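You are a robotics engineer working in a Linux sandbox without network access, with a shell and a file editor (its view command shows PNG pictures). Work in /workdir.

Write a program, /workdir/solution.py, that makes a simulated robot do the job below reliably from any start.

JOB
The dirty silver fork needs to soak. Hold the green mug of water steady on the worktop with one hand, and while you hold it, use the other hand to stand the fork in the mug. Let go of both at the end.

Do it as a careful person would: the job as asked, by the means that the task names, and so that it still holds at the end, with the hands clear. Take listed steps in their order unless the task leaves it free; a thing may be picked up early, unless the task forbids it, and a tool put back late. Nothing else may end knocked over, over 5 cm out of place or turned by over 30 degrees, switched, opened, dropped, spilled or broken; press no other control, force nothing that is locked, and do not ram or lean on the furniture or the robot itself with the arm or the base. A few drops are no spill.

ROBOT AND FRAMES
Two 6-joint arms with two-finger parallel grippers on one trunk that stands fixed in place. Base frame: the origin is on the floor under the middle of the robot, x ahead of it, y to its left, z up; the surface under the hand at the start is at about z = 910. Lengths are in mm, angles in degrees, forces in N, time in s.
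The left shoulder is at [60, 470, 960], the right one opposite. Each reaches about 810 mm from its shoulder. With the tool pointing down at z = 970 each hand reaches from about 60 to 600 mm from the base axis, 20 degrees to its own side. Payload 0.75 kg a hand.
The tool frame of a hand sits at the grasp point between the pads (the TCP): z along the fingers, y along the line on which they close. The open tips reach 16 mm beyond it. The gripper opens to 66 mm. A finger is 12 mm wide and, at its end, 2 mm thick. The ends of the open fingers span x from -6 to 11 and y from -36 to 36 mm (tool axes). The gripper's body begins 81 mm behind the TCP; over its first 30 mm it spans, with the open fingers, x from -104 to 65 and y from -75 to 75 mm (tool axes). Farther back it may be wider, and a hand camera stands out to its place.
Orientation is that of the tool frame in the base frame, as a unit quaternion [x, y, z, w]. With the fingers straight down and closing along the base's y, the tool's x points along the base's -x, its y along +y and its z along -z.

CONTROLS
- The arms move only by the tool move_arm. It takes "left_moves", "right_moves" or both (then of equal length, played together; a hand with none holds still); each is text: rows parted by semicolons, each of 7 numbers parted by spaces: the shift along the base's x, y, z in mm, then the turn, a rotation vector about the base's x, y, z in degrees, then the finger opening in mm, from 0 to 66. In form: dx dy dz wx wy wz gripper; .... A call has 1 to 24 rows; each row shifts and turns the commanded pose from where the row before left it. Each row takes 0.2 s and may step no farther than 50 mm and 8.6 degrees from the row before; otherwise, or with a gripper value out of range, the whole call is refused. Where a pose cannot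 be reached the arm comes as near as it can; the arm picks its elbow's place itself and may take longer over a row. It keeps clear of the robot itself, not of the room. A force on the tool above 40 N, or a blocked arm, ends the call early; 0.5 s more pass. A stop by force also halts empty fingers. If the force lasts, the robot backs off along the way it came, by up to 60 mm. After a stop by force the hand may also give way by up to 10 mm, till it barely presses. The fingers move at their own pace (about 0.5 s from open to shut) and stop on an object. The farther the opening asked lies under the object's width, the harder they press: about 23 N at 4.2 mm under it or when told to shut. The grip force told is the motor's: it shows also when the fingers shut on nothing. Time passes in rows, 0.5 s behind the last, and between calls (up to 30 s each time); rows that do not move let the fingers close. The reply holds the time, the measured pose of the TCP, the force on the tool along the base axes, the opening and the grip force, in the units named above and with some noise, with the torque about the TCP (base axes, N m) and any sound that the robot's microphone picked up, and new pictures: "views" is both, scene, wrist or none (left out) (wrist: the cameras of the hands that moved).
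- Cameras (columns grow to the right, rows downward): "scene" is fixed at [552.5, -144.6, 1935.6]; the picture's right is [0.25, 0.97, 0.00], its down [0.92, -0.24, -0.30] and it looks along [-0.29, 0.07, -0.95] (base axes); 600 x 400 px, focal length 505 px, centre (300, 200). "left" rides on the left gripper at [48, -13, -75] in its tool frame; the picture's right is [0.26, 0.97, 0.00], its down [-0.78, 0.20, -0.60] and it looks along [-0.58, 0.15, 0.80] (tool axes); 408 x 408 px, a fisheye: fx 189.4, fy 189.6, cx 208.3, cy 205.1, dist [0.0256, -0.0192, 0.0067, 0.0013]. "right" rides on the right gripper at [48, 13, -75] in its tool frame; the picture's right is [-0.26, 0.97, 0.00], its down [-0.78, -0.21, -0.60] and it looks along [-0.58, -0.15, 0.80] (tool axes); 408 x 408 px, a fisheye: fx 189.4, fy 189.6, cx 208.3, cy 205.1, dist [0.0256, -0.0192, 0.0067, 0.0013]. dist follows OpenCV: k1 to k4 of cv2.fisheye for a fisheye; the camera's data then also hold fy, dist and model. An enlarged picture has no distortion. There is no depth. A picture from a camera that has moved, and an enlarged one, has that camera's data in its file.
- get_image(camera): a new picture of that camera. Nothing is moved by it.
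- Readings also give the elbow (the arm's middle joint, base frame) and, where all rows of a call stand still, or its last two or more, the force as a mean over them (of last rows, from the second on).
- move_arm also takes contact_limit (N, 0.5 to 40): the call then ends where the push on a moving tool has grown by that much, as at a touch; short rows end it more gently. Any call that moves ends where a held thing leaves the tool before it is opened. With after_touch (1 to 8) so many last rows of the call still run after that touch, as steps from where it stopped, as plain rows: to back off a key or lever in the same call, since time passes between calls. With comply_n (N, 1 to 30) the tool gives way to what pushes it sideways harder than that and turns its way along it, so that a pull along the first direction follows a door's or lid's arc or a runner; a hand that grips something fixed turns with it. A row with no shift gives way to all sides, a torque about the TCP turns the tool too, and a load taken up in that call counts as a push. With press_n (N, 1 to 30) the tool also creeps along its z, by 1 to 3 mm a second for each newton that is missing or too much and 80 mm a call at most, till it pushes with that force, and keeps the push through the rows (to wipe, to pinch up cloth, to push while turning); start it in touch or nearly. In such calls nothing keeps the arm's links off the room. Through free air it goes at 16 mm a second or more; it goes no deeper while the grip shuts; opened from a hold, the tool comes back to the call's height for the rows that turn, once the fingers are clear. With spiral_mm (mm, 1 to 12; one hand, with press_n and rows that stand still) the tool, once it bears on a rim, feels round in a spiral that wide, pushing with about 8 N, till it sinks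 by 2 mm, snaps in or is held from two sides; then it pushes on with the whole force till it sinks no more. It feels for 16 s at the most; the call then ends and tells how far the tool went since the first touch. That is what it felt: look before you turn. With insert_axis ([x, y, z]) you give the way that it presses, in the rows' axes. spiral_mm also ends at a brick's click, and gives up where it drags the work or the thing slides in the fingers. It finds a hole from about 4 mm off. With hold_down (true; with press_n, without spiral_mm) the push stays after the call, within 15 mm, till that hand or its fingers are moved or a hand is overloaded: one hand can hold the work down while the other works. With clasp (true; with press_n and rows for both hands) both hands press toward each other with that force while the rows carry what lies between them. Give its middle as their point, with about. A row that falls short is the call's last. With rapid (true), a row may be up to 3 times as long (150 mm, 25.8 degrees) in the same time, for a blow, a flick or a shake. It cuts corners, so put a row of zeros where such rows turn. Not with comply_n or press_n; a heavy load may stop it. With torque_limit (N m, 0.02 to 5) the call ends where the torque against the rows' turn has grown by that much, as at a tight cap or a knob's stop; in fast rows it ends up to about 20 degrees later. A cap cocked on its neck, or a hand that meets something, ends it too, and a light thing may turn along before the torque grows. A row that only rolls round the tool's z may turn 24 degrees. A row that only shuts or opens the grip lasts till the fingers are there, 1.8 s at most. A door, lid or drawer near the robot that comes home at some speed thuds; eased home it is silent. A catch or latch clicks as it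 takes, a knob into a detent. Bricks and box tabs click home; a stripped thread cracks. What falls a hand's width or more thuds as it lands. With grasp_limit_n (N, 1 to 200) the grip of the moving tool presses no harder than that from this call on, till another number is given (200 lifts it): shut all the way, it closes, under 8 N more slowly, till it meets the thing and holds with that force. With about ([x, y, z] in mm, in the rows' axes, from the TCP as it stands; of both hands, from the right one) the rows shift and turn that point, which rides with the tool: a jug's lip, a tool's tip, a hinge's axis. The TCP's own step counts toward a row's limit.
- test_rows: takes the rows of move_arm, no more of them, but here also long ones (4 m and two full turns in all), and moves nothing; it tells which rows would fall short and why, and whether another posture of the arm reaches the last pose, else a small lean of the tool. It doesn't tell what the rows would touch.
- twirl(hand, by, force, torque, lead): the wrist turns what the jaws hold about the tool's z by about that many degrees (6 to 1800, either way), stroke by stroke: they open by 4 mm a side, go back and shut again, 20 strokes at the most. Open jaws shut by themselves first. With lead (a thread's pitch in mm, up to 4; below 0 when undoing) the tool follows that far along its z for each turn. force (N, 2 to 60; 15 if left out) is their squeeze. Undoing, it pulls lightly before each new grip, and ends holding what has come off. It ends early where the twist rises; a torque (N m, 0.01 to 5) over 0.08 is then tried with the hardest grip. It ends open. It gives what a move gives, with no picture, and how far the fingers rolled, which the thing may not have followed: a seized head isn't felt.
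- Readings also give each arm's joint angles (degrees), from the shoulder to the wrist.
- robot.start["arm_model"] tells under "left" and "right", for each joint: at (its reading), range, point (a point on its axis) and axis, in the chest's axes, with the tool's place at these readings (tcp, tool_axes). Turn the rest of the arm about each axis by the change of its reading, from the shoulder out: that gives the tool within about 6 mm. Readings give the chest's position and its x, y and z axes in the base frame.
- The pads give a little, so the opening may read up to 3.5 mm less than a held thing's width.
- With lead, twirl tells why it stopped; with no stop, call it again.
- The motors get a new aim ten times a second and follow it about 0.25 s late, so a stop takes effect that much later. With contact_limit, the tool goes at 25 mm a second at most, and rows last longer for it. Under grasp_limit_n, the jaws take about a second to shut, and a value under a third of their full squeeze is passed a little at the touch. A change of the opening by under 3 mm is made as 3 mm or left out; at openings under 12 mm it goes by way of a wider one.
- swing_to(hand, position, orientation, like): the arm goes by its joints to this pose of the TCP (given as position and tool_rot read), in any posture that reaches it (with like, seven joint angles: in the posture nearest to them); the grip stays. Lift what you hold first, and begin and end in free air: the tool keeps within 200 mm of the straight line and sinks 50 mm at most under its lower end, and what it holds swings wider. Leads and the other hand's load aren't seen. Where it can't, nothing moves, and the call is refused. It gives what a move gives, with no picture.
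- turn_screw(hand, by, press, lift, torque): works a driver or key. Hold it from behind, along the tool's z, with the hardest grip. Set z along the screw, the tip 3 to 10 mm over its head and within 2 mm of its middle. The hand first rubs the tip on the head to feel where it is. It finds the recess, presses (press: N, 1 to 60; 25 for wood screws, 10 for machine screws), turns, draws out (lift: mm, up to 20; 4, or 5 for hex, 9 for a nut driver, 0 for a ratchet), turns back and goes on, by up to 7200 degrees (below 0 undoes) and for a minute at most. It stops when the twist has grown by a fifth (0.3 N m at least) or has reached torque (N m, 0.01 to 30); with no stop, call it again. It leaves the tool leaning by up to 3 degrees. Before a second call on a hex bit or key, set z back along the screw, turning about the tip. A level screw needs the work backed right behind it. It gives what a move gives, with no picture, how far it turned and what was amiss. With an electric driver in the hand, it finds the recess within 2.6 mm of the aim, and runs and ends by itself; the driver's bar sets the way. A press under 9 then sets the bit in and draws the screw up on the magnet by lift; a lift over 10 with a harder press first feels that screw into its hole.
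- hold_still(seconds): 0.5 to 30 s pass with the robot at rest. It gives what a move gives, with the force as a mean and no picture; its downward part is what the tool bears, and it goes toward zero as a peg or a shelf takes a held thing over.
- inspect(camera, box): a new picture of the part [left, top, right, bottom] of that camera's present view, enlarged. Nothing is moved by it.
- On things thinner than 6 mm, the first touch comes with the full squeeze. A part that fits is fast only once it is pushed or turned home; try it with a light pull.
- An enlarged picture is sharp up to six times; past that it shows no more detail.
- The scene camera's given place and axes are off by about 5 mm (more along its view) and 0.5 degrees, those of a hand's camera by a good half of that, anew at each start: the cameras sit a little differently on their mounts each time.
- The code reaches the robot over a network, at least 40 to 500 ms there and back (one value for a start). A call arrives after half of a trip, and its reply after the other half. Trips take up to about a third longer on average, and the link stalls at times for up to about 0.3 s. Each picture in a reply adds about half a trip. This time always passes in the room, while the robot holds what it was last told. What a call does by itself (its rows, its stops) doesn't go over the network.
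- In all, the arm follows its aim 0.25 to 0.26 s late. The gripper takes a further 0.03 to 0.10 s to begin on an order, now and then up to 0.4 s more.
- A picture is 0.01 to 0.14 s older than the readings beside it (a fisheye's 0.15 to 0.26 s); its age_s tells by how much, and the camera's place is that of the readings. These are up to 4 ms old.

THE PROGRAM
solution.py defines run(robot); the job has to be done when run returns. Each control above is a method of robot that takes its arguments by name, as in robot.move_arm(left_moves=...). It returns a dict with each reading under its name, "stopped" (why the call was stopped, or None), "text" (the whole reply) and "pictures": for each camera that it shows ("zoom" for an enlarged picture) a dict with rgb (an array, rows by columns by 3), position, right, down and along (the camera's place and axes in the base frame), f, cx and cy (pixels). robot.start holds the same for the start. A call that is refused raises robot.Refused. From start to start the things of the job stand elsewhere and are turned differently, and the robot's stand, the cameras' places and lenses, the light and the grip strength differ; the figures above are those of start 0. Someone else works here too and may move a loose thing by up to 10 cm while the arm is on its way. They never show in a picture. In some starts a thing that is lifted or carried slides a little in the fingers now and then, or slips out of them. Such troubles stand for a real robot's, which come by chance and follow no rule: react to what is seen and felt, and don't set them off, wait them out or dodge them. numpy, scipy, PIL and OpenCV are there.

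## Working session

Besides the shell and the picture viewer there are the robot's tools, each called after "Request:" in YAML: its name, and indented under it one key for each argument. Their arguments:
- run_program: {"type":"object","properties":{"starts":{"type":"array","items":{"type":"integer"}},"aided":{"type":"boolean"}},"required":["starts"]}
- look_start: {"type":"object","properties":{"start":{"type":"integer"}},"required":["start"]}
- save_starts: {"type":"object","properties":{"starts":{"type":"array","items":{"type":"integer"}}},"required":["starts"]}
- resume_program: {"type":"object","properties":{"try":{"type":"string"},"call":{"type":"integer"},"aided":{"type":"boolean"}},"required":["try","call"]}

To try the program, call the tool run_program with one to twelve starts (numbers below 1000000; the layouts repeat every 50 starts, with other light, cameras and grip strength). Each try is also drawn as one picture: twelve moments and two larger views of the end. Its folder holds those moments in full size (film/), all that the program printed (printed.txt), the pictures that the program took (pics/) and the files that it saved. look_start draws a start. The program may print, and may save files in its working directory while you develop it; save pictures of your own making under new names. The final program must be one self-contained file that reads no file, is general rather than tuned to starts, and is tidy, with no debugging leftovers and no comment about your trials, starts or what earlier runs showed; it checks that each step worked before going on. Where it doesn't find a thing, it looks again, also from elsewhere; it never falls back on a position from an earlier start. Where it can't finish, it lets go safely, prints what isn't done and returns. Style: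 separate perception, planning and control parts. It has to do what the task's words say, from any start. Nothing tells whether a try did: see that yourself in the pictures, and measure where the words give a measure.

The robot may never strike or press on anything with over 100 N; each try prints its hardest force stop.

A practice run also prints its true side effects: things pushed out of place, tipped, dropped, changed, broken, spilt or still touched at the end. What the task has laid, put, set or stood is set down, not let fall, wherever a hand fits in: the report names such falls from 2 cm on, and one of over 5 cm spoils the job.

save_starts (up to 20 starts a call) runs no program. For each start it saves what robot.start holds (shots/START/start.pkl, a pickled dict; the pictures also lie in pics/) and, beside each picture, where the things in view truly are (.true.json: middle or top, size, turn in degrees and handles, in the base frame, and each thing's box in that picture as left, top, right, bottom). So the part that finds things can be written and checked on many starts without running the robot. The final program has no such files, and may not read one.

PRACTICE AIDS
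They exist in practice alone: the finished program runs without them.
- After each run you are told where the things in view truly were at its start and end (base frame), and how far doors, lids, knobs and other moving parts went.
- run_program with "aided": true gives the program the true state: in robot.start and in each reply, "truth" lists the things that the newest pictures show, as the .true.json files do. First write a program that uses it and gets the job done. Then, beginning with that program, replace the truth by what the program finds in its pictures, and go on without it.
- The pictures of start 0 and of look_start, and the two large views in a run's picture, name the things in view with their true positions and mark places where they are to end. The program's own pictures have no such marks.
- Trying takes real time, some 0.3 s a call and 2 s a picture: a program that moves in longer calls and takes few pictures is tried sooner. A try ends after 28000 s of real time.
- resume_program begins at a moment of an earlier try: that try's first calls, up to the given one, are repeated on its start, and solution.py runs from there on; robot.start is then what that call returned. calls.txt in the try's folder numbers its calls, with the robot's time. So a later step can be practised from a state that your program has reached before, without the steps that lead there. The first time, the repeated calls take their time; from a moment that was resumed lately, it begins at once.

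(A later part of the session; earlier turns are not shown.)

View /workdir/view/v.png

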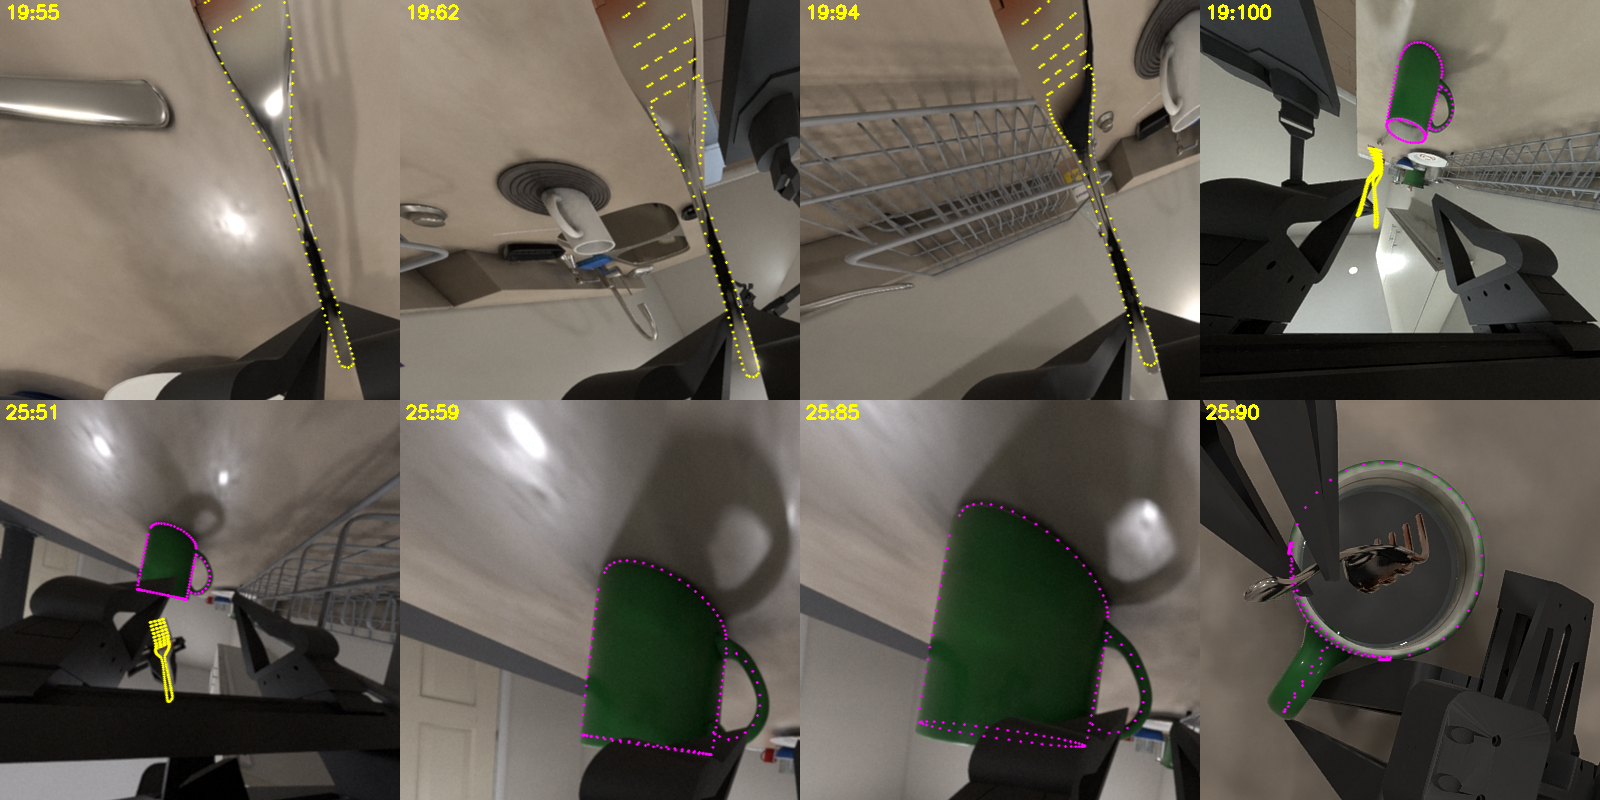

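```bash
cd /workdir && wc -l src/*.py && cat src/00_head.py
```

```text
  177 src/00_head.py
  268 src/10_see.py
  107 src/12_map.py
   92 src/20_eyes.py
  115 src/30_kin.py
  325 src/31_plan.py
  121 src/40_control.py
  303 src/50_job.py
 1508 total
"""Stand the dirty fork in the green mug while the other hand holds the mug steady.

Parts: shapes and geometry, perception (pictures to poses), planning (poses to grips and
paths), control (the arms), and the job, which checks each step before it takes the next.
Lengths are in mm, angles in degrees, forces in N; poses are 4 x 4 matrices in the base frame.
"""
import contextlib
import copy
import itertools
from dataclasses import dataclass

import cv2
import numpy as np
from scipy import ndimage
from scipy.linalg import block_diag
from scipy.spatial.transform import Rotation

HANDS = ("left", "right")
WORKTOP = 910.0
X, Y, Z = np.eye(3)


# ======================================================================================
# Geometry
# ======================================================================================

def unit(v):
    v = np.asarray(v, float)
    return v / np.maximum(np.linalg.norm(v, axis=-1, keepdims=True), 1e-9)


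def wrap(angle):
    return (angle + 180.0) % 360.0 - 180.0


def heading(angle):
    """The level unit vector that points this way."""
    a = np.radians(angle)
    return np.stack([np.cos(a), np.sin(a), np.zeros_like(a)], -1)


def bearing(v):
    return np.degrees(np.arctan2(v[..., 1], v[..., 0]))


def turn(rotvec):
    """The pose that turns by this rotation vector."""
    rotvec = np.asarray(rotvec, float)
    pose = np.tile(np.eye(4), rotvec.shape[:-1] + (1, 1))
    matrices = Rotation.from_rotvec(rotvec.reshape(-1, 3), degrees=True).as_matrix()
    pose[..., :3, :3] = matrices.reshape(rotvec.shape[:-1] + (3, 3))
    return pose


def about(axis, angle):
    return turn(np.asarray(angle, float)[..., None] * axis)


def shift(offset):
    offset = np.asarray(offset, float)
    pose = np.tile(np.eye(4), offset.shape[:-1] + (1, 1))
    pose[..., :3, 3] = offset
    return pose


def place(pose):
    return pose[..., :3, 3]


def carry(pose, points):
    """Points given in a pose's frame, in the frame that the pose is given in."""
    return np.asarray(points, float) @ np.swapaxes(pose[..., :3, :3], -1, -2) + place(pose)[..., None, :]


def spot(pose, point):
    return carry(pose, [point])[..., 0, :]


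def inverse(pose):
    return np.linalg.inv(pose)


def gap(start, goal):
    """The shift and the rotation vector, in base axes, that lead from one pose to another."""
    rotvec = Rotation.from_matrix(goal[:3, :3] @ start[:3, :3].T).as_rotvec(degrees=True)
    return np.concatenate([place(goal) - place(start), rotvec])


def nudge(pose, step):
    """The pose after a step such as gap() gives."""
    moved = turn(step[3:]) @ pose
    moved[:3, 3] = place(pose) + step[:3]
    return moved


def standing(x, y, yaw):
    """The pose of a thing that rests on the worktop."""
    return shift(np.stack(np.broadcast_arrays(x, y, WORKTOP), -1)) @ about(Z, yaw)


def yaw_of(pose):
    return bearing(pose[..., :3, 0])


def grid(*values):
    """Every combination of the values, one array for each kind."""
    return np.array(list(itertools.product(*values)), float).T


# ======================================================================================
# Shapes
# ======================================================================================

# The mug's frame: origin under its middle, x toward the handle, z up.
MUG_RADIUS, MUG_FOOT_RADIUS, MUG_BORE = 39.3, 37.8, 35.3
MUG_HEIGHT, MUG_FLOOR = 95.0, 6.0
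HANDLE_WIDTH, HANDLE_THICKNESS = 14.0, 7.5
HANDLE_LINE = np.array([(r, 0.0, z) for r, z in [
    (42, 78.5), (47, 81), (54, 82), (60, 80), (65.5, 76), (70, 70), (72.5, 63), (73, 56),
    (72, 48.5), (69, 40), (64.5, 32.5), (58.5, 26), (51, 21), (43, 18)]])

# The fork's frame as it lies face up: origin under its middle, x toward the tines, z up.
# Its profile: x, the height of the blade and half its width.
FORK_PROFILE = np.array([
    (-97.5, 1.5, 1.5), (-95, 1.5, 4.3), (-90, 1.5, 5.6), (-80, 1.8, 5.4), (-60, 3.4, 4.9),
    (-45, 5.3, 4.5), (-27, 7.5, 3.9), (-5, 10.5, 2.9), (5, 11.8, 2.5), (15, 12.4, 2.9),
    (20, 12.2, 4.0), (25, 11.3, 6.1), (30, 10.0, 8.3), (35, 8.2, 10.3), (40, 6.2, 11.6),
    (47, 3.7, 12.3), (55, 1.8, 12.2), (62, 1.3, 12.1), (68, 2.2, 12.0), (75, 5.2, 11.8),
    (85, 11.8, 11.5), (97.5, 20.8, 11.0)])
FORK_END, FORK_TINES_ROOT = 97.5, 51.0
FORK_TIP = np.array([FORK_END, 0.0, 20.8])
FORK_RISE = 5.7  # by how much the line from the handle's end to the tips rises


def fork_height(x):
    return np.interp(x, FORK_PROFILE[:, 0], FORK_PROFILE[:, 1])


def fork_half_width(x):
    return np.interp(x, FORK_PROFILE[:, 0], FORK_PROFILE[:, 2])


def fork_points(x, y=0.0):
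    x, y = np.broadcast_arrays(np.asarray(x, float), y)
    return np.stack([x, y, fork_height(x)], -1)


def fork_balls():
    """Balls (x, y, z, radius) that cover the fork."""
    x = np.linspace(-92, 88, 11)
    return np.column_stack([fork_points(x), np.maximum(fork_half_width(x), 5.0)])


# The tool's frame is the robot's: z along the fingers, y along the line on which they close.
OPEN = 66.0
TIP_REACH, TIP_HALF_WIDTH = 16.0, 6.0
FINGER_SECTIONS = [  # z, half the distance of the two balls, their radius
    (11, 4.0, 3.0), (2, 6.0, 4.5), (-8, 7.0, 6.3), (-20, 8.5, 8.5), (-36, 11.0, 11.5),
    (-54, 15.0, 13.0), (-72, 9.0, 13.0)]
FINGER_BALLS = 4 * len(FINGER_SECTIONS)


def hand_balls(hand, opening):
    """Balls (x, y, z, radius) that cover a gripper: first the fingers, from the tips on."""
    fingers = [(sx * x, sy * (opening / 2 + 0.85 * r), z, r)
               for z, x, r in FINGER_SECTIONS for sx in (-1, 1) for sy in (-1, 1)]
    rail = [(x, y, -96, 21) for x in (-10, 10) for y in (-58, -29, 0, 29, 58)]
    cameras = [(-88, 0, -116, 32), (-50, 0, -118, 22), (53, 13 if hand == "right" else -13, -78, 15)]
    wrist = [(0, 0, -135, 38), (0, 0, -170, 38), (0, 0, -200, 40)]
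    return np.array(fingers + rail + cameras + wrist, float)


def carry_balls(pose, balls):
    centres = carry(pose, balls[:, :3])
    return np.concatenate([centres, np.broadcast_to(balls[:, 3:], centres.shape[:-1] + (1,))], -1)
```

```bash
cd /workdir && cat src/10_see.py
```

```text
# ======================================================================================
# Perception
# ======================================================================================

def blur(image, sigma):
    return cv2.GaussianBlur(image, (0, 0), sigma, borderType=cv2.BORDER_REPLICATE)


def slopes(image, sigma):
    """How much the image changes over sigma pixels, to the right and downward."""
    smooth = blur(image, sigma)
    return [cv2.Sobel(smooth, -1, *way, scale=sigma / 8) for way in ((1, 0), (0, 1))]


def peaks(image, sigma):
    """By how much the image stands out from what is round it."""
    return blur(image, sigma) - blur(image, 3 * sigma)


class View:
    """A picture with its camera."""

    def __init__(self, picture):
        self.eye = np.array(picture["position"], float)
        self.axes = np.array([picture["right"], picture["down"], picture["along"]], float)
        self.focal = np.array([picture["f"], picture.get("fy", picture["f"])], float)
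        self.centre = np.array([picture["cx"], picture["cy"]], float)
        self.dist = picture.get("dist")
        self.size = np.array(picture["rgb"].shape[1::-1])
        red, green, blue = cv2.split(np.log(blur(picture["rgb"].astype(np.float32), 0.7) + 10))
        self.light, self.redness, self.warmth = (red + green + blue) / 3, red - green, red - blue
        self.green = np.clip((green - np.maximum(red, blue) - 0.02) / 0.2, 0, 1)
        self.tinge = green - 0.6 * red - 0.4 * blue

    def moved(self, pose):
        """The same picture with its camera carried by this pose."""
        view = copy.copy(self)
        view.eye, view.axes = spot(pose, self.eye), self.axes @ pose[:3, :3].T
        return view

    def pixels(self, points):
        local = ((np.asarray(points) - self.eye) @ self.axes.T).astype(np.float32)
        across, along = local[..., :2], local[..., 2:]
        if self.dist is None:
            across = across / np.maximum(along, 1e-3)
        else:
            radius = np.maximum(np.hypot(across[..., :1], across[..., 1:]), 1e-6)
            angle = np.arctan2(radius, along)
            across = across / radius * angle * np.polyval([*self.dist[::-1], 1], np.minimum(angle, 1.5) ** 2)
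        return (across * self.focal + self.centre).astype(np.float32)

    def shows(self, points):
        pixels = self.pixels(points)
        inside = np.all((pixels > 1) & (pixels < self.size - 2), -1)
        return inside if self.dist is None else inside & (np.linalg.norm(pixels - self.centre, axis=-1) < 0.52 * self.size[0])

    def scale(self, point):
        """Pixels to a mm at this point."""
        side = unit(np.cross(point - self.eye, self.axes[1]))
        return float(np.linalg.norm(self.pixels(point + side) - self.pixels(point)))

    def directions(self, points, ways):
        """How these ways from the points run in the picture, as complex numbers of length 1."""
        return unit(self.pixels(points + 0.5 * ways) - self.pixels(points)) @ [1, 1j]

    def sample(self, image, points, blend=cv2.INTER_LINEAR):
        """The image's values at a table of points; 0 outside it."""
        return cv2.remap(image, self.pixels(points), None, blend)

    def edges(self, scale):
        """Two layers that hold the edges' doubled angle, whichever side is the darker; 1 for a clear edge."""
        gx, gy = slopes(self.light, max(0.35 * scale, 0.8))
        return np.dstack([gx * gx - gy * gy, 2 * gx * gy]) / (gx * gx + gy * gy + 0.02 ** 2)[..., None]

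    def hull(self, points):
        return cv2.convexHull(self.pixels(points).astype(np.int32))

    def cover(self, balls):
        """A mask of the pixels that these balls hide."""
        mask = np.zeros(self.light.shape, np.uint8)
        around = unit(grid(*3 * [(-1, -0.4, 0.4, 1)]).T)
        for ball in balls:
            if (ball[:3] - self.eye) @ self.axes[2] > ball[3]:
                cv2.fillConvexPoly(mask, self.hull(ball[:3] + ball[3] * around), 1)
        return mask

    def box(self, points, margin):
        """The part of the picture that holds the points and so many mm round them; None if few are in it."""
        shown = points[self.shows(points)]
        if len(shown) < 0.2 * len(points):
            return None
        pixels, pad = self.pixels(shown), min(margin * self.scale(shown.mean(0)), 1.3 * margin)
        low, high = np.clip([pixels.min(0) - pad, pixels.max(0) + pad], 0, self.size)
        return [int(v) for v in (*low, *high)]


class ForkSigns:
    """What tells of the fork in a view: its edges, the red-brown dirt on its tines, its grey handle."""

    TINES = np.array([-10.3, -3.45, 3.45, 10.3])
    DIRT = fork_points(74.0)

    def __init__(self, view, near, grey=0.15):
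        self.view, self.scale, self.grey = view, view.scale(near), grey
        self.edges = view.edges(self.scale)
        self.dirt = np.clip(view.redness, 0.06, 0.42) / 0.1
        self.dull = np.clip(view.warmth, 0.0, 0.35) / -0.04

    def image(self, fuzz):
        sigma = max(fuzz * self.scale, 0.6)
        return np.dstack([blur(self.edges, sigma) * (1 + 0.4 * max(sigma - 1, 0)),
                          peaks(self.dirt, max(sigma, 1.2 * self.scale)), peaks(self.dull, max(sigma, 2.5 * self.scale))])

    def marks(self, pose):
        """Points on the fork, and the weight of each of the image's layers at them."""
        x, side = grid(np.r_[-96.5, -95:20:5.0, 20:51:2.5], (-1, 1))
        outline = fork_points(x, side * fork_half_width(x))
        ways = fork_points(x + 1, side * fork_half_width(x + 1)) - outline
        x, y = grid(np.arange(52, 97, 5.5), self.TINES)
        tines, rising = fork_points(x, y), fork_points(x + 1, y) - fork_points(x, y)
        lines = np.concatenate([outline, [fork_points(-FORK_END)], tines + 1.2 * Y, tines - 1.2 * Y])
        ways = np.concatenate([ways, [Y], rising, rising])
        share = np.r_[np.full(len(outline), 0.75 / len(outline)), 0.05, np.full(2 * len(tines), 0.1 / len(tines))]
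        turned = -share * self.view.directions(carry(pose, lines), ways @ pose[:3, :3].T) ** 2
        clean, handle = fork_points(*grid((33, 38), (-6, 0, 6))), fork_points(np.arange(-92, 42, 7.0))
        weights = block_diag(np.column_stack([turned.real, turned.imag]),
                             np.r_[np.full(len(tines), 0.8 / len(tines)), np.full(len(clean), -0.2 / len(clean))][:, None],
                             np.full((len(handle), 1), self.grey / len(handle)))
        return np.concatenate([lines, tines, clean, handle]), weights


class MugSigns:
    """What tells of the mug's body in a view: the outline of its green wall and the green line round its rim."""

    def __init__(self, view, near):
        self.view, self.scale = view, view.scale(near)
        cast = min(np.percentile(view.tinge[view.light >= np.median(view.light)], 35), 0.05)
        self.green = np.clip((view.tinge - cast - 0.02) / 0.17, 0, 1).astype(np.float32)

    def image(self, fuzz):
        sigma = max(fuzz * self.scale, 0.7)
        line = 3 * peaks(self.green, max(sigma, 1.2 * self.scale))
        return np.dstack([*(2.5 * slope for slope in slopes(self.green, sigma)), line])

    def marks(self, pose):
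        eye = spot(inverse(pose), self.view.eye)
        toward, half = bearing(eye), np.degrees(np.arccos(MUG_RADIUS / max(np.hypot(*eye[:2]), MUG_RADIUS + 1)))
        near, far = heading(toward + half * np.linspace(-1, 1, 24)), heading(toward + np.linspace(half, 360 - half, 24))
        rises = np.linspace(8, MUG_HEIGHT - 4, 16)[:, None] * Z
        top = (MUG_HEIGHT - 0.5) * Z
        left, right = (MUG_RADIUS * near[k] + rises for k in (0, -1))
        # Each stretch of the outline runs with the green on its right in the picture.
        stretches = [left, MUG_FOOT_RADIUS * near[::-1] + Z, right[::-1], (MUG_RADIUS - 1) * near + top]
        lines = np.concatenate([(s[1:] + s[:-1]) / 2 for s in stretches])
        ways = np.concatenate([np.diff(s, axis=0) for s in stretches])
        seen = carry(pose, lines)
        lengths = np.linalg.norm(np.cross(ways, unit(lines - eye)), axis=1)
        inward = 1j * self.view.directions(seen, unit(ways) @ pose[:3, :3].T) * lengths
        ring = (MUG_RADIUS - 0.8) * far + top
        open_top = np.clip((eye[2] - MUG_HEIGHT) / np.hypot(*eye[:2]) - 0.2, 0, 1)
        weights = block_diag(np.column_stack([inward.real, inward.imag]),
                             np.full((len(ring), 1), open_top * np.radians(360 - 2 * half) * MUG_RADIUS / len(ring)))
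        return np.concatenate([lines, ring]), weights / np.linalg.norm(weights, axis=1).sum()


def match(signs, image, marks, poses):
    """How well the picture agrees with the thing at each of the poses, for each layer of the image."""
    points, weights = marks
    return (signs.view.sample(image, carry(poses, points)) * weights).sum(1)


def fit(signs, poser, spread, fuzzes=(4, 4, 2.5, 2.5, 1.5, 1.5, 1, 1, 0.6, 0.6, 0.6), first=8000):
    """The pose at which a thing agrees best with its signs in some views, and how well, by view and layer.

    poser makes poses of rows of numbers, which are expected to lie about 0 with this spread."""
    random = np.random.default_rng(0)
    spread = np.asarray(spread, float)
    tried, best, images = 1.2 * random.normal(size=(first, len(spread))), np.zeros((1, len(spread))), {}
    for fuzz in fuzzes:
        if fuzz not in images:
            images[fuzz] = [one.image(fuzz) for one in signs]
        likeliest, poses = poser(best[:1] * spread)[0], poser(tried * spread)
        layers = np.stack([match(one, image, one.marks(likeliest), poses) for one, image in zip(signs, images[fuzz])], 1)
        order = np.argsort(0.006 * (tried ** 2).sum(1) - layers.sum((1, 2)))[:40]
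        best = tried[order]
        a, b, c = best[random.integers(len(best), size=(3, 700))]
        tried = np.concatenate([best, a + 0.5 * (b - c) + 0.03 * fuzz * random.normal(size=a.shape)])
    return poser(best[:8].mean(0, keepdims=True) * spread)[0], layers[order[0]]


def near_pose(pose, pivot=(0.0, 0.0, 0.0)):
    """A poser for shifts along, and turns about, a pose's own axes."""
    return lambda rows: pose @ shift(pivot + rows[:, :3]) @ turn(rows[:, 3:]) @ shift(-np.asarray(pivot))


def fit_mug(view, mug, spread, lift=0.0, tilt=0.0, known_turn=True):
    """The mug's pose in a view, looked for near this pose, and how well its body and its handle are seen."""
    signs = MugSigns(view, spot(mug, 70 * Z))
    fuzzes = ((4, 4, 2.5, 2.5) if tilt else (1.5,)) + (1.5, 1.5, 1, 1, 0.6, 0.6)
    body, layers = fit([signs], near_pose(mug, 70 * Z), (spread, spread, lift, tilt, tilt, 0), fuzzes, 12000)

    circle = MUG_RADIUS * heading(np.arange(0, 360, 10.0))
    hull = view.hull(carry(body, np.concatenate([circle, circle + MUG_HEIGHT * Z])))
    outline = cv2.polylines(np.ones_like(view.green), [hull], True, 0, int(4 * signs.scale) + 1)
    beyond = cv2.fillConvexPoly(outline * (2 * view.green - 1), hull, 0)
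    edges = blur(view.edges(signs.scale) * outline[..., None], signs.scale)

    turns = np.arange(-15, 15.1, 0.5) if known_turn else np.arange(0, 360.0)
    poses = body @ about(Z, turns)
    line = carry(poses, HANDLE_LINE)
    middle, ways = line[:, 1:-1], unit(line[:, 2:] - line[:, :-2])
    side = unit(np.cross(ways, middle - view.eye))
    broad = np.sum(side * poses[:, None, :3, 1], -1, keepdims=True) ** 2
    half = side / 2 * np.sqrt(broad * HANDLE_WIDTH ** 2 + (1 - broad) * HANDLE_THICKNESS ** 2)
    green = np.mean([view.sample(beyond, middle + k * half) for k in (-0.8, 0, 0.8)], (0, 2))
    edge = np.mean([view.sample(edges, middle + k * half) @ [1, -1j] * -view.directions(middle, ways) ** 2
                    for k in (-1, 1)], (0, 2)).real
    best = np.argmax(green + edge - known_turn * 0.03 * (turns / 5) ** 2)
    return poses[best], layers.sum(), green[best] + edge[best]


def fit_fork(view, fork, spread, twist, lift=0.0, tilt=0.0):
    """The lying fork's pose in a view, looked for near this pose, and how well its outline and its dirt are seen."""
    pose, (layers,) = fit([ForkSigns(view, place(fork))], near_pose(fork), (spread, spread, lift, tilt, tilt, twist))
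    return pose, layers[:2].sum(), layers[2]


def fit_held_fork(view, tool, held):
    """The fork's pose in the tool, after it may have slid or swung in the fingers, and how well it is seen."""
    pinch = spot(inverse(held), 10 * Z)
    signs = ForkSigns(view.moved(inverse(tool)), spot(held, 30 * X), grey=0)
    pose, (layers,) = fit([signs], near_pose(held, pinch), (9, 2, 2.5, 2, 5, 1.5))
    return pose, layers[:2].sum(), layers[2]


def fit_raised_fork(views, fork, spread, tilt):
    """The pose of the fork in the air, looked for near this pose, and how well each view shows it there."""
    signs = [ForkSigns(view, spot(fork, ForkSigns.DIRT), grey=0) for view in views]
    foot = shift(spot(fork, ForkSigns.DIRT))
    poser = lambda rows: foot @ shift(rows[:, :3]) @ turn(rows[:, 3:]) @ inverse(foot) @ fork
    pose, layers = fit(signs, poser, (*spread, tilt, tilt, tilt), (6, 4, 4, 2.5, 2.5, 1.5, 1.5, 1, 1, 0.6, 0.6))
    return pose, layers[:, :2].sum(1), layers[:, 2]


def scan(signs, groups, cap):
    """The best score and pose of all, over some views; each group holds poses that are turned about alike."""
    images = [one.image(2.5) for one in signs]
    scores = [sum(np.minimum(match(one, image, one.marks(poses[len(poses) // 2]), poses), cap).sum(1)
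                  for one, image in zip(signs, images)) for poses in groups]
    group = np.argmax([score.max() for score in scores])
    return scores[group].max(), groups[group][scores[group].argmax()]


def fit_standing_fork(views, mug):
    """The pose of a fork that leans in the mug, and how well each view shows its outline and its dirt."""
    signs = [ForkSigns(view, spot(mug, 60 * Z), grey=0) for view in views]
    for one, view in zip(signs, views):
        rim = view.hull(carry(mug, (MUG_BORE + 2) * heading(np.arange(0, 360, 10.0)) + MUG_HEIGHT * Z))
        of_mug = cv2.polylines((view.green > 0.5).astype(np.uint8), [rim], True, 1, int(4 * one.scale) + 1)
        one.edges[ndimage.binary_dilation(of_mug, iterations=int(2 * one.scale) + 1)] = 0
    ahead, aside, lean = grid((-30, -23, -16), (-8, -4, 0, 4, 8), (24, 29, 34, 39, 44))
    leaning = shift(np.column_stack([ahead, aside, 0 * lean + MUG_FLOOR + 2])) @ about(Y, lean)
    upright = about(Y, 90.0 + FORK_RISE) @ shift(-FORK_TIP)
    _, fork = scan(signs, [mug @ about(Z, toward) @ leaning @ about(Z, facing) @ upright
                           for toward, facing in grid(np.arange(0, 360, 3), (0, 180)).T], [1, 1, 0.15, 0])
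    pose, layers = fit(signs, near_pose(fork), (3, 3, 3, 8, 2, 2), (2.5, 1.5, 1.5, 1, 1, 0.6, 0.6))
    return pose, layers[:, :2].sum(1), layers[:, 2]
```

```bash
cd /workdir && cat src/50_job.py
```

```text
# ======================================================================================
# The job
# ======================================================================================

class Trouble(Exception):
    """A step hasn't worked; the job is taken up again with a fresh look."""


def need(result, trouble):
    if result is None or isinstance(result, (bool, np.bool_)) and not result:
        raise Trouble(trouble)
    return result


def apart(first, second):
    return np.linalg.norm(place(first) - place(second))


class Job:
    PATIENCE, MOST_PICKS = 6, 14
    LOOKOUTS = ((330, 480, 270), (380, 170, 290), (230, 600, 300))
    FORK_WIDTHS, MUG_WIDTHS = (2.0, 16.0), (1.5, 24.0)
    AWKWARD = 7.0
    FORK_GRIP, MUG_GRIP = 200, 12

    def __init__(self, robot):
        self.planner = Planner(robot.start)
        self.arms = {hand: Arm(robot, self.planner.arms[hand]) for hand in HANDS}
        self.eyes = Eyes(robot, self.arms)
        self.mug = None         # where the mug stands
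        self.carrier = None     # the arm that has the fork,
        self.held = None        # the fork's pose in its tool,
        self.taken_at = None    # and that tool's pose when it took the fork
        self.picks, self.mug_slid = 0, False
        self.fork_in_mug = False
        self.ways_out = {}      # for an arm that is close to a thing: its opening and the poses that lead away

    def run(self):
        """Returns None when the job is done, else the last trouble."""
        troubles = []
        while max(map(troubles.count, troubles), default=0) < self.PATIENCE and self.picks < self.MOST_PICKS:
            try:
                if self.carrier:
                    self.stand_fork()
                elif self.fork_in_mug:
                    return self.check_end()
                else:
                    self.fetch_fork()
            except (Trouble, self.eyes.robot.Refused) as trouble:
                troubles.append(str(trouble))
                self.get_clear()
        return troubles[-1] if troubles else "no good grip on the fork was found"

    # ---- Moving about ----

    def check(self, arm, stopped):
        """Raise if the move was stopped, or if it has lost the fork."""
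        if arm is self.carrier and arm.width < self.FORK_WIDTHS[0]:
            self.carrier = None
            raise Trouble("the fork slipped out of the fingers")
        need(not stopped, f"the {arm.hand} arm was stopped")

    def go(self, arm, goal, pace=15.0, within=3.5):
        self.check(arm, arm.go(goal, pace, within))
        if apart(arm.pose, goal) > within + 10:
            if arm.spare_reach < 15:
                arm.kinematics.reserve += 10
            raise Trouble(f"the {arm.hand} arm fell short")

    def travel(self, arm, goal):
        """Take the arm to a far pose, round whatever is known to be in the way."""
        if np.abs(gap(arm.pose, goal)).max() < 12:
            return
        beside = self.arms[other(arm.hand)]
        others = beside.balls(self.held if beside is self.carrier else None)
        if self.fork_in_mug:
            others = np.concatenate([others, leaning_balls(self.mug)])
        path = self.planner.route(arm.hand, arm.q, arm.kinematics.solve(goal)[0], arm.width, self.mug, others,
                                  self.held if arm is self.carrier else None)
        self.check(arm, arm.follow(path))
        if apart(arm.pose, goal) > 8:
            self.go(arm, goal, within=8)

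    def park(self, arm, lookout_number=0):
        if arm is not self.carrier:
            arm.opening = OPEN
        self.travel(arm, lookout(arm.hand, *self.LOOKOUTS[lookout_number]))

    def leave(self, arm):
        """Take an arm away from the thing that it is close to, letting go of all but the carried fork."""
        opening, poses = self.ways_out.pop(arm.hand, (None, ()))
        if opening and arm is not self.carrier:
            arm.grip(opening)
        for pose in poses:
            arm.go(pose, pace=10, within=8, tries=2)

    def get_clear(self):
        for hand in reversed(list(self.ways_out)):
            self.leave(self.arms[hand])

    # ---- Looking round ----

    def look_round(self, lookout_number):
        for arm in self.arms.values():
            self.park(arm, lookout_number)
        return {camera: self.eyes.picture(camera) for camera in ("scene",) + HANDS}

    def survey(self):
        """Find the mug and the fork, with the arms out of the way, and map what else is there."""
        mug = fork = None
        for number in range(len(self.LOOKOUTS)):
            views = self.look_round(number)
            mug = self.eyes.find_mug(views) if mug is None else mug
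            fork = None if mug is None else self.eyes.find_fork(views, mug)
            if fork is not None:
                break
        self.mug = need(mug, "the mug isn't to be seen")
        need(fork, "the fork isn't to be seen")
        robot = np.concatenate([arm.balls() for arm in self.arms.values()])
        self.planner.worktop = Worktop(views.values(), robot, mug, fork)
        return fork

    def find_mug_again(self):
        """Find the mug, which may have been moved; from the lookouts if the scene camera doesn't show it."""
        mug = self.eyes.find_mug({"scene": self.eyes.picture("scene")})
        for number in range(len(self.LOOKOUTS)):
            if mug is None:
                mug = self.eyes.find_mug(self.look_round(number))
        self.mug = need(mug, "the mug isn't to be seen")

    # ---- The fork ----

    def fetch_fork(self):
        fork = self.survey()
        pick = self.planner.pick(fork, self.mug)
        if not self.mug_slid and (pick is None or pick.cost > self.AWKWARD):
            slide = self.planner.slide(fork, self.mug)
            if slide and (pick is None or slide.cost < pick.cost - 1.5):
                return self.slide_mug(self.arms[slide.hand], slide)
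        need(pick, "no grip on the fork lets it be stood in the mug")
        self.picks += 1
        self.take_fork(self.arms[pick.hand], fork, pick.grip)
        if pick.lay_at is not None:
            self.lay_fork(pick.lay_at @ pick.grip)

    def look_at_fork(self, arm, fork, doubt):
        seen = self.eyes.fork_from_hand(arm.hand, fork, doubt)
        need(seen is not None and apart(seen, fork) < 48 * doubt, "the fork isn't where it was")
        return seen

    def take_fork(self, arm, fork, grip):
        self.travel(arm, backed_off(fork @ grip))
        fork = self.look_at_fork(arm, fork, 1.0)
        arm.opening = FORK_OPENING
        self.ways_out[arm.hand] = FORK_OPENING, [shift(45 * Z) @ fork @ grip]
        self.go(arm, shift(20 * Z) @ fork @ grip, within=4)
        fork = self.look_at_fork(arm, fork, 0.5)
        tool = fork @ grip
        self.go(arm, shift(9 * Z) @ tool, pace=6, within=4)
        need(arm.touch_down(place(tool)[2] - 22), "the fingers don't find the worktop")
        arm.pinch(self.FORK_GRIP)
        need(self.FORK_WIDTHS[0] < arm.width < self.FORK_WIDTHS[1], "the fingers have missed the fork")
        self.carrier, self.taken_at = arm, arm.pose
        self.held = inverse(shift((place(arm.pose) - place(tool)) @ fork[:3, 0] * X) @ grip)
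        self.go(arm, shift(40 * Z) @ arm.pose, pace=8, within=8)
        del self.ways_out[arm.hand]
        self.held = self.eyes.fork_in_hand(arm.hand, self.held)

    def lay_fork(self, tool):
        arm = self.carrier
        self.travel(arm, shift(45 * Z) @ tool)
        self.ways_out[arm.hand] = FORK_OPENING, [shift(45 * Z) @ tool]
        self.go(arm, shift(22 * Z) @ tool, pace=8, within=5)
        need(arm.touch_down(place(tool)[2] - 25), "the fork doesn't come to rest on the worktop")
        self.carrier = None
        self.leave(arm)

    # ---- The mug ----

    def slide_mug(self, arm, slide):
        self.travel(arm, backed_off(self.mug @ slide.hold))
        self.hold_mug(arm, self.look_at_mug(arm)[0], slide.hold, slide.kind)
        self.mug_slid = True
        goal = shift(slide.offset) @ arm.pose
        self.ways_out[arm.hand] = HOLD_OPENINGS[slide.kind], [backed_off(goal)]
        self.go(arm, goal, pace=4, within=6)
        self.mug = shift(slide.offset) @ self.mug
        self.leave(arm)

    def look_at_mug(self, arm, *also):
        seen, view = self.eyes.mug_near(arm.hand, self.mug, *also)
        need(seen is not None and apart(seen, self.mug) < 45, "the mug isn't where it was")
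        return seen, view

    def check_mug(self, *also):
        """Raise if the scene camera shows the mug elsewhere. Returns that view."""
        seen, view = self.eyes.mug_near("scene", self.mug, *also)
        need(view and (seen is None or apart(seen, self.mug) < 8), "the mug has been moved")
        return view

    def stand_fork(self):
        carrier, holder = self.carrier, self.arms[other(self.carrier.hand)]
        self.fork_in_mug = False
        self.park(holder)
        self.find_mug_again()
        finish = self.planner.finish(carrier.hand, self.held, self.mug, self.planner.holds(holder.hand, self.mug))
        if finish is None:
            self.lay_fork(self.taken_at)
            raise Trouble("the fork can't be stood in the mug with this grip")
        self.travel(carrier, self.carrying(finish, DEPTH + HOVER, place(self.mug)))
        self.held = self.eyes.fork_in_hand(carrier.hand, self.held)
        self.go(carrier, self.carrying(finish, DEPTH + HOVER, place(self.mug)), within=10)

        seen, error = self.approach_mug(holder, finish)
        self.hold_mug(holder, seen, finish.hold, finish.kind)
        self.lower_fork(finish, error)
        self.leave(holder)

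    def carrying(self, finish, rise, foot):
        """The carrier's tool pose with the tips so far over the floor of a mug that stands at foot."""
        return shift(foot) @ fork_on_way(finish.final, rise) @ inverse(self.held)

    def approach_mug(self, holder, finish):
        """Bring the holder up to the mug, looking at the tines from above and from two sides.

        Returns the mug as the holder's readings have it, and how far the tines are from
        where the carrier's readings have them."""
        fork, before = self.carrier.pose @ self.held, backed_off(self.mug @ finish.hold)
        viewpoints = self.planner.viewpoints(holder.hand, self.mug, self.carrier.balls(self.held), before)
        views = [self.check_mug(fork_outline(fork, -70))]
        for stations in ([*viewpoints[:1], before], [*viewpoints[1:3], before]):
            for station in stations:
                self.travel(holder, station)
                seen, view = self.look_at_mug(holder, fork_outline(fork, -70))
                views.append(view)
            self.check_mug()
            found = self.eyes.fork_over_mug(views, fork)
            if found is not None:
                return seen, spot(found, FORK_TIP) - spot(fork, FORK_TIP)
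        raise Trouble("the tines aren't to be seen over the mug")

    def hold_mug(self, arm, seen, hold, kind):
        arm.opening = HOLD_OPENINGS[kind]
        self.ways_out[arm.hand] = arm.opening, [backed_off(seen @ hold)]
        self.go(arm, backed_off(seen @ hold, 34))
        near = need(self.eyes.mug_near(arm.hand, seen)[0], "the mug isn't where it was")
        need(apart(near @ hold, seen @ hold) < 14, "the mug has been moved")
        self.go(arm, near @ hold, pace=8)
        self.check(arm, arm.grip(0, rows=6, grasp_limit_n=self.MUG_GRIP))
        need(self.MUG_WIDTHS[0] < arm.width < self.MUG_WIDTHS[1], "the fingers have missed the mug")
        self.ways_out[arm.hand] = HOLD_OPENINGS[kind], [backed_off(arm.pose)]
        above = self.eyes.mug_near("scene", self.mug)[0]
        if above is not None:
            self.mug = above

    def lower_fork(self, finish, error):
        """Lower the fork till its tips rest on the mug's floor, let go, and draw the hand away."""
        arm, foot = self.carrier, place(self.mug) - error
        self.go(arm, self.carrying(finish, DEPTH + 15, foot), pace=8, within=3)
        self.ways_out[arm.hand] = FORK_OPENING, [self.carrying(finish, DEPTH + HOVER, foot)]
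        need(not arm.touch_down(place(self.carrying(finish, DEPTH - 20, foot))[2]), "the tines came down on the rim")
        self.fork_in_mug = True
        self.go(arm, self.carrying(finish, 20, foot), pace=8, within=6)
        need(arm.touch_down(place(self.carrying(finish, -30, foot))[2]), "the tines don't find the mug's floor")
        self.carrier = None
        away = backed_off(arm.pose, 45)
        self.ways_out[arm.hand] = FORK_OPENING, [away, shift(60 * Z) @ away]
        self.leave(arm)

    def check_end(self):
        """Take the hands away and see that the fork stands in the mug: from above, else also from the sides."""
        for arm in self.arms.values():
            self.park(arm)
        self.find_mug_again()
        leaning = leaning_balls(self.mug)
        views = [self.check_mug(leaning[:, :3])]
        stands = self.eyes.fork_stands(views, self.mug)
        for arm in self.arms.values():
            if not stands:
                for station in self.planner.viewpoints(arm.hand, self.mug, leaning, arm.pose, best_slope=75)[:2]:
                    self.travel(arm, station)
                    views.append(self.look_at_mug(arm, mug_outline(shift(55 * Z) @ self.mug))[1])
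                self.park(arm)
                stands = self.eyes.fork_stands(views, self.mug)
        self.fork_in_mug = stands
        need(stands, "the fork isn't seen to stand in the mug")

    def give_up(self):
        """Put the fork back if it is still in a hand, and take both hands away."""
        for step in (lambda: self.carrier and self.lay_fork(self.taken_at), self.get_clear,
                     *(lambda arm=arm: self.park(arm) for arm in self.arms.values())):
            with contextlib.suppress(Trouble, self.eyes.robot.Refused):
                step()


def run(robot):
    job = Job(robot)
    trouble = job.run()
    if trouble:
        job.give_up()
        print(f"Not done: the fork isn't known to stand in the mug, as {trouble}.")
    else:
        print("Done: the fork stands in the mug, and both hands are clear.")
```

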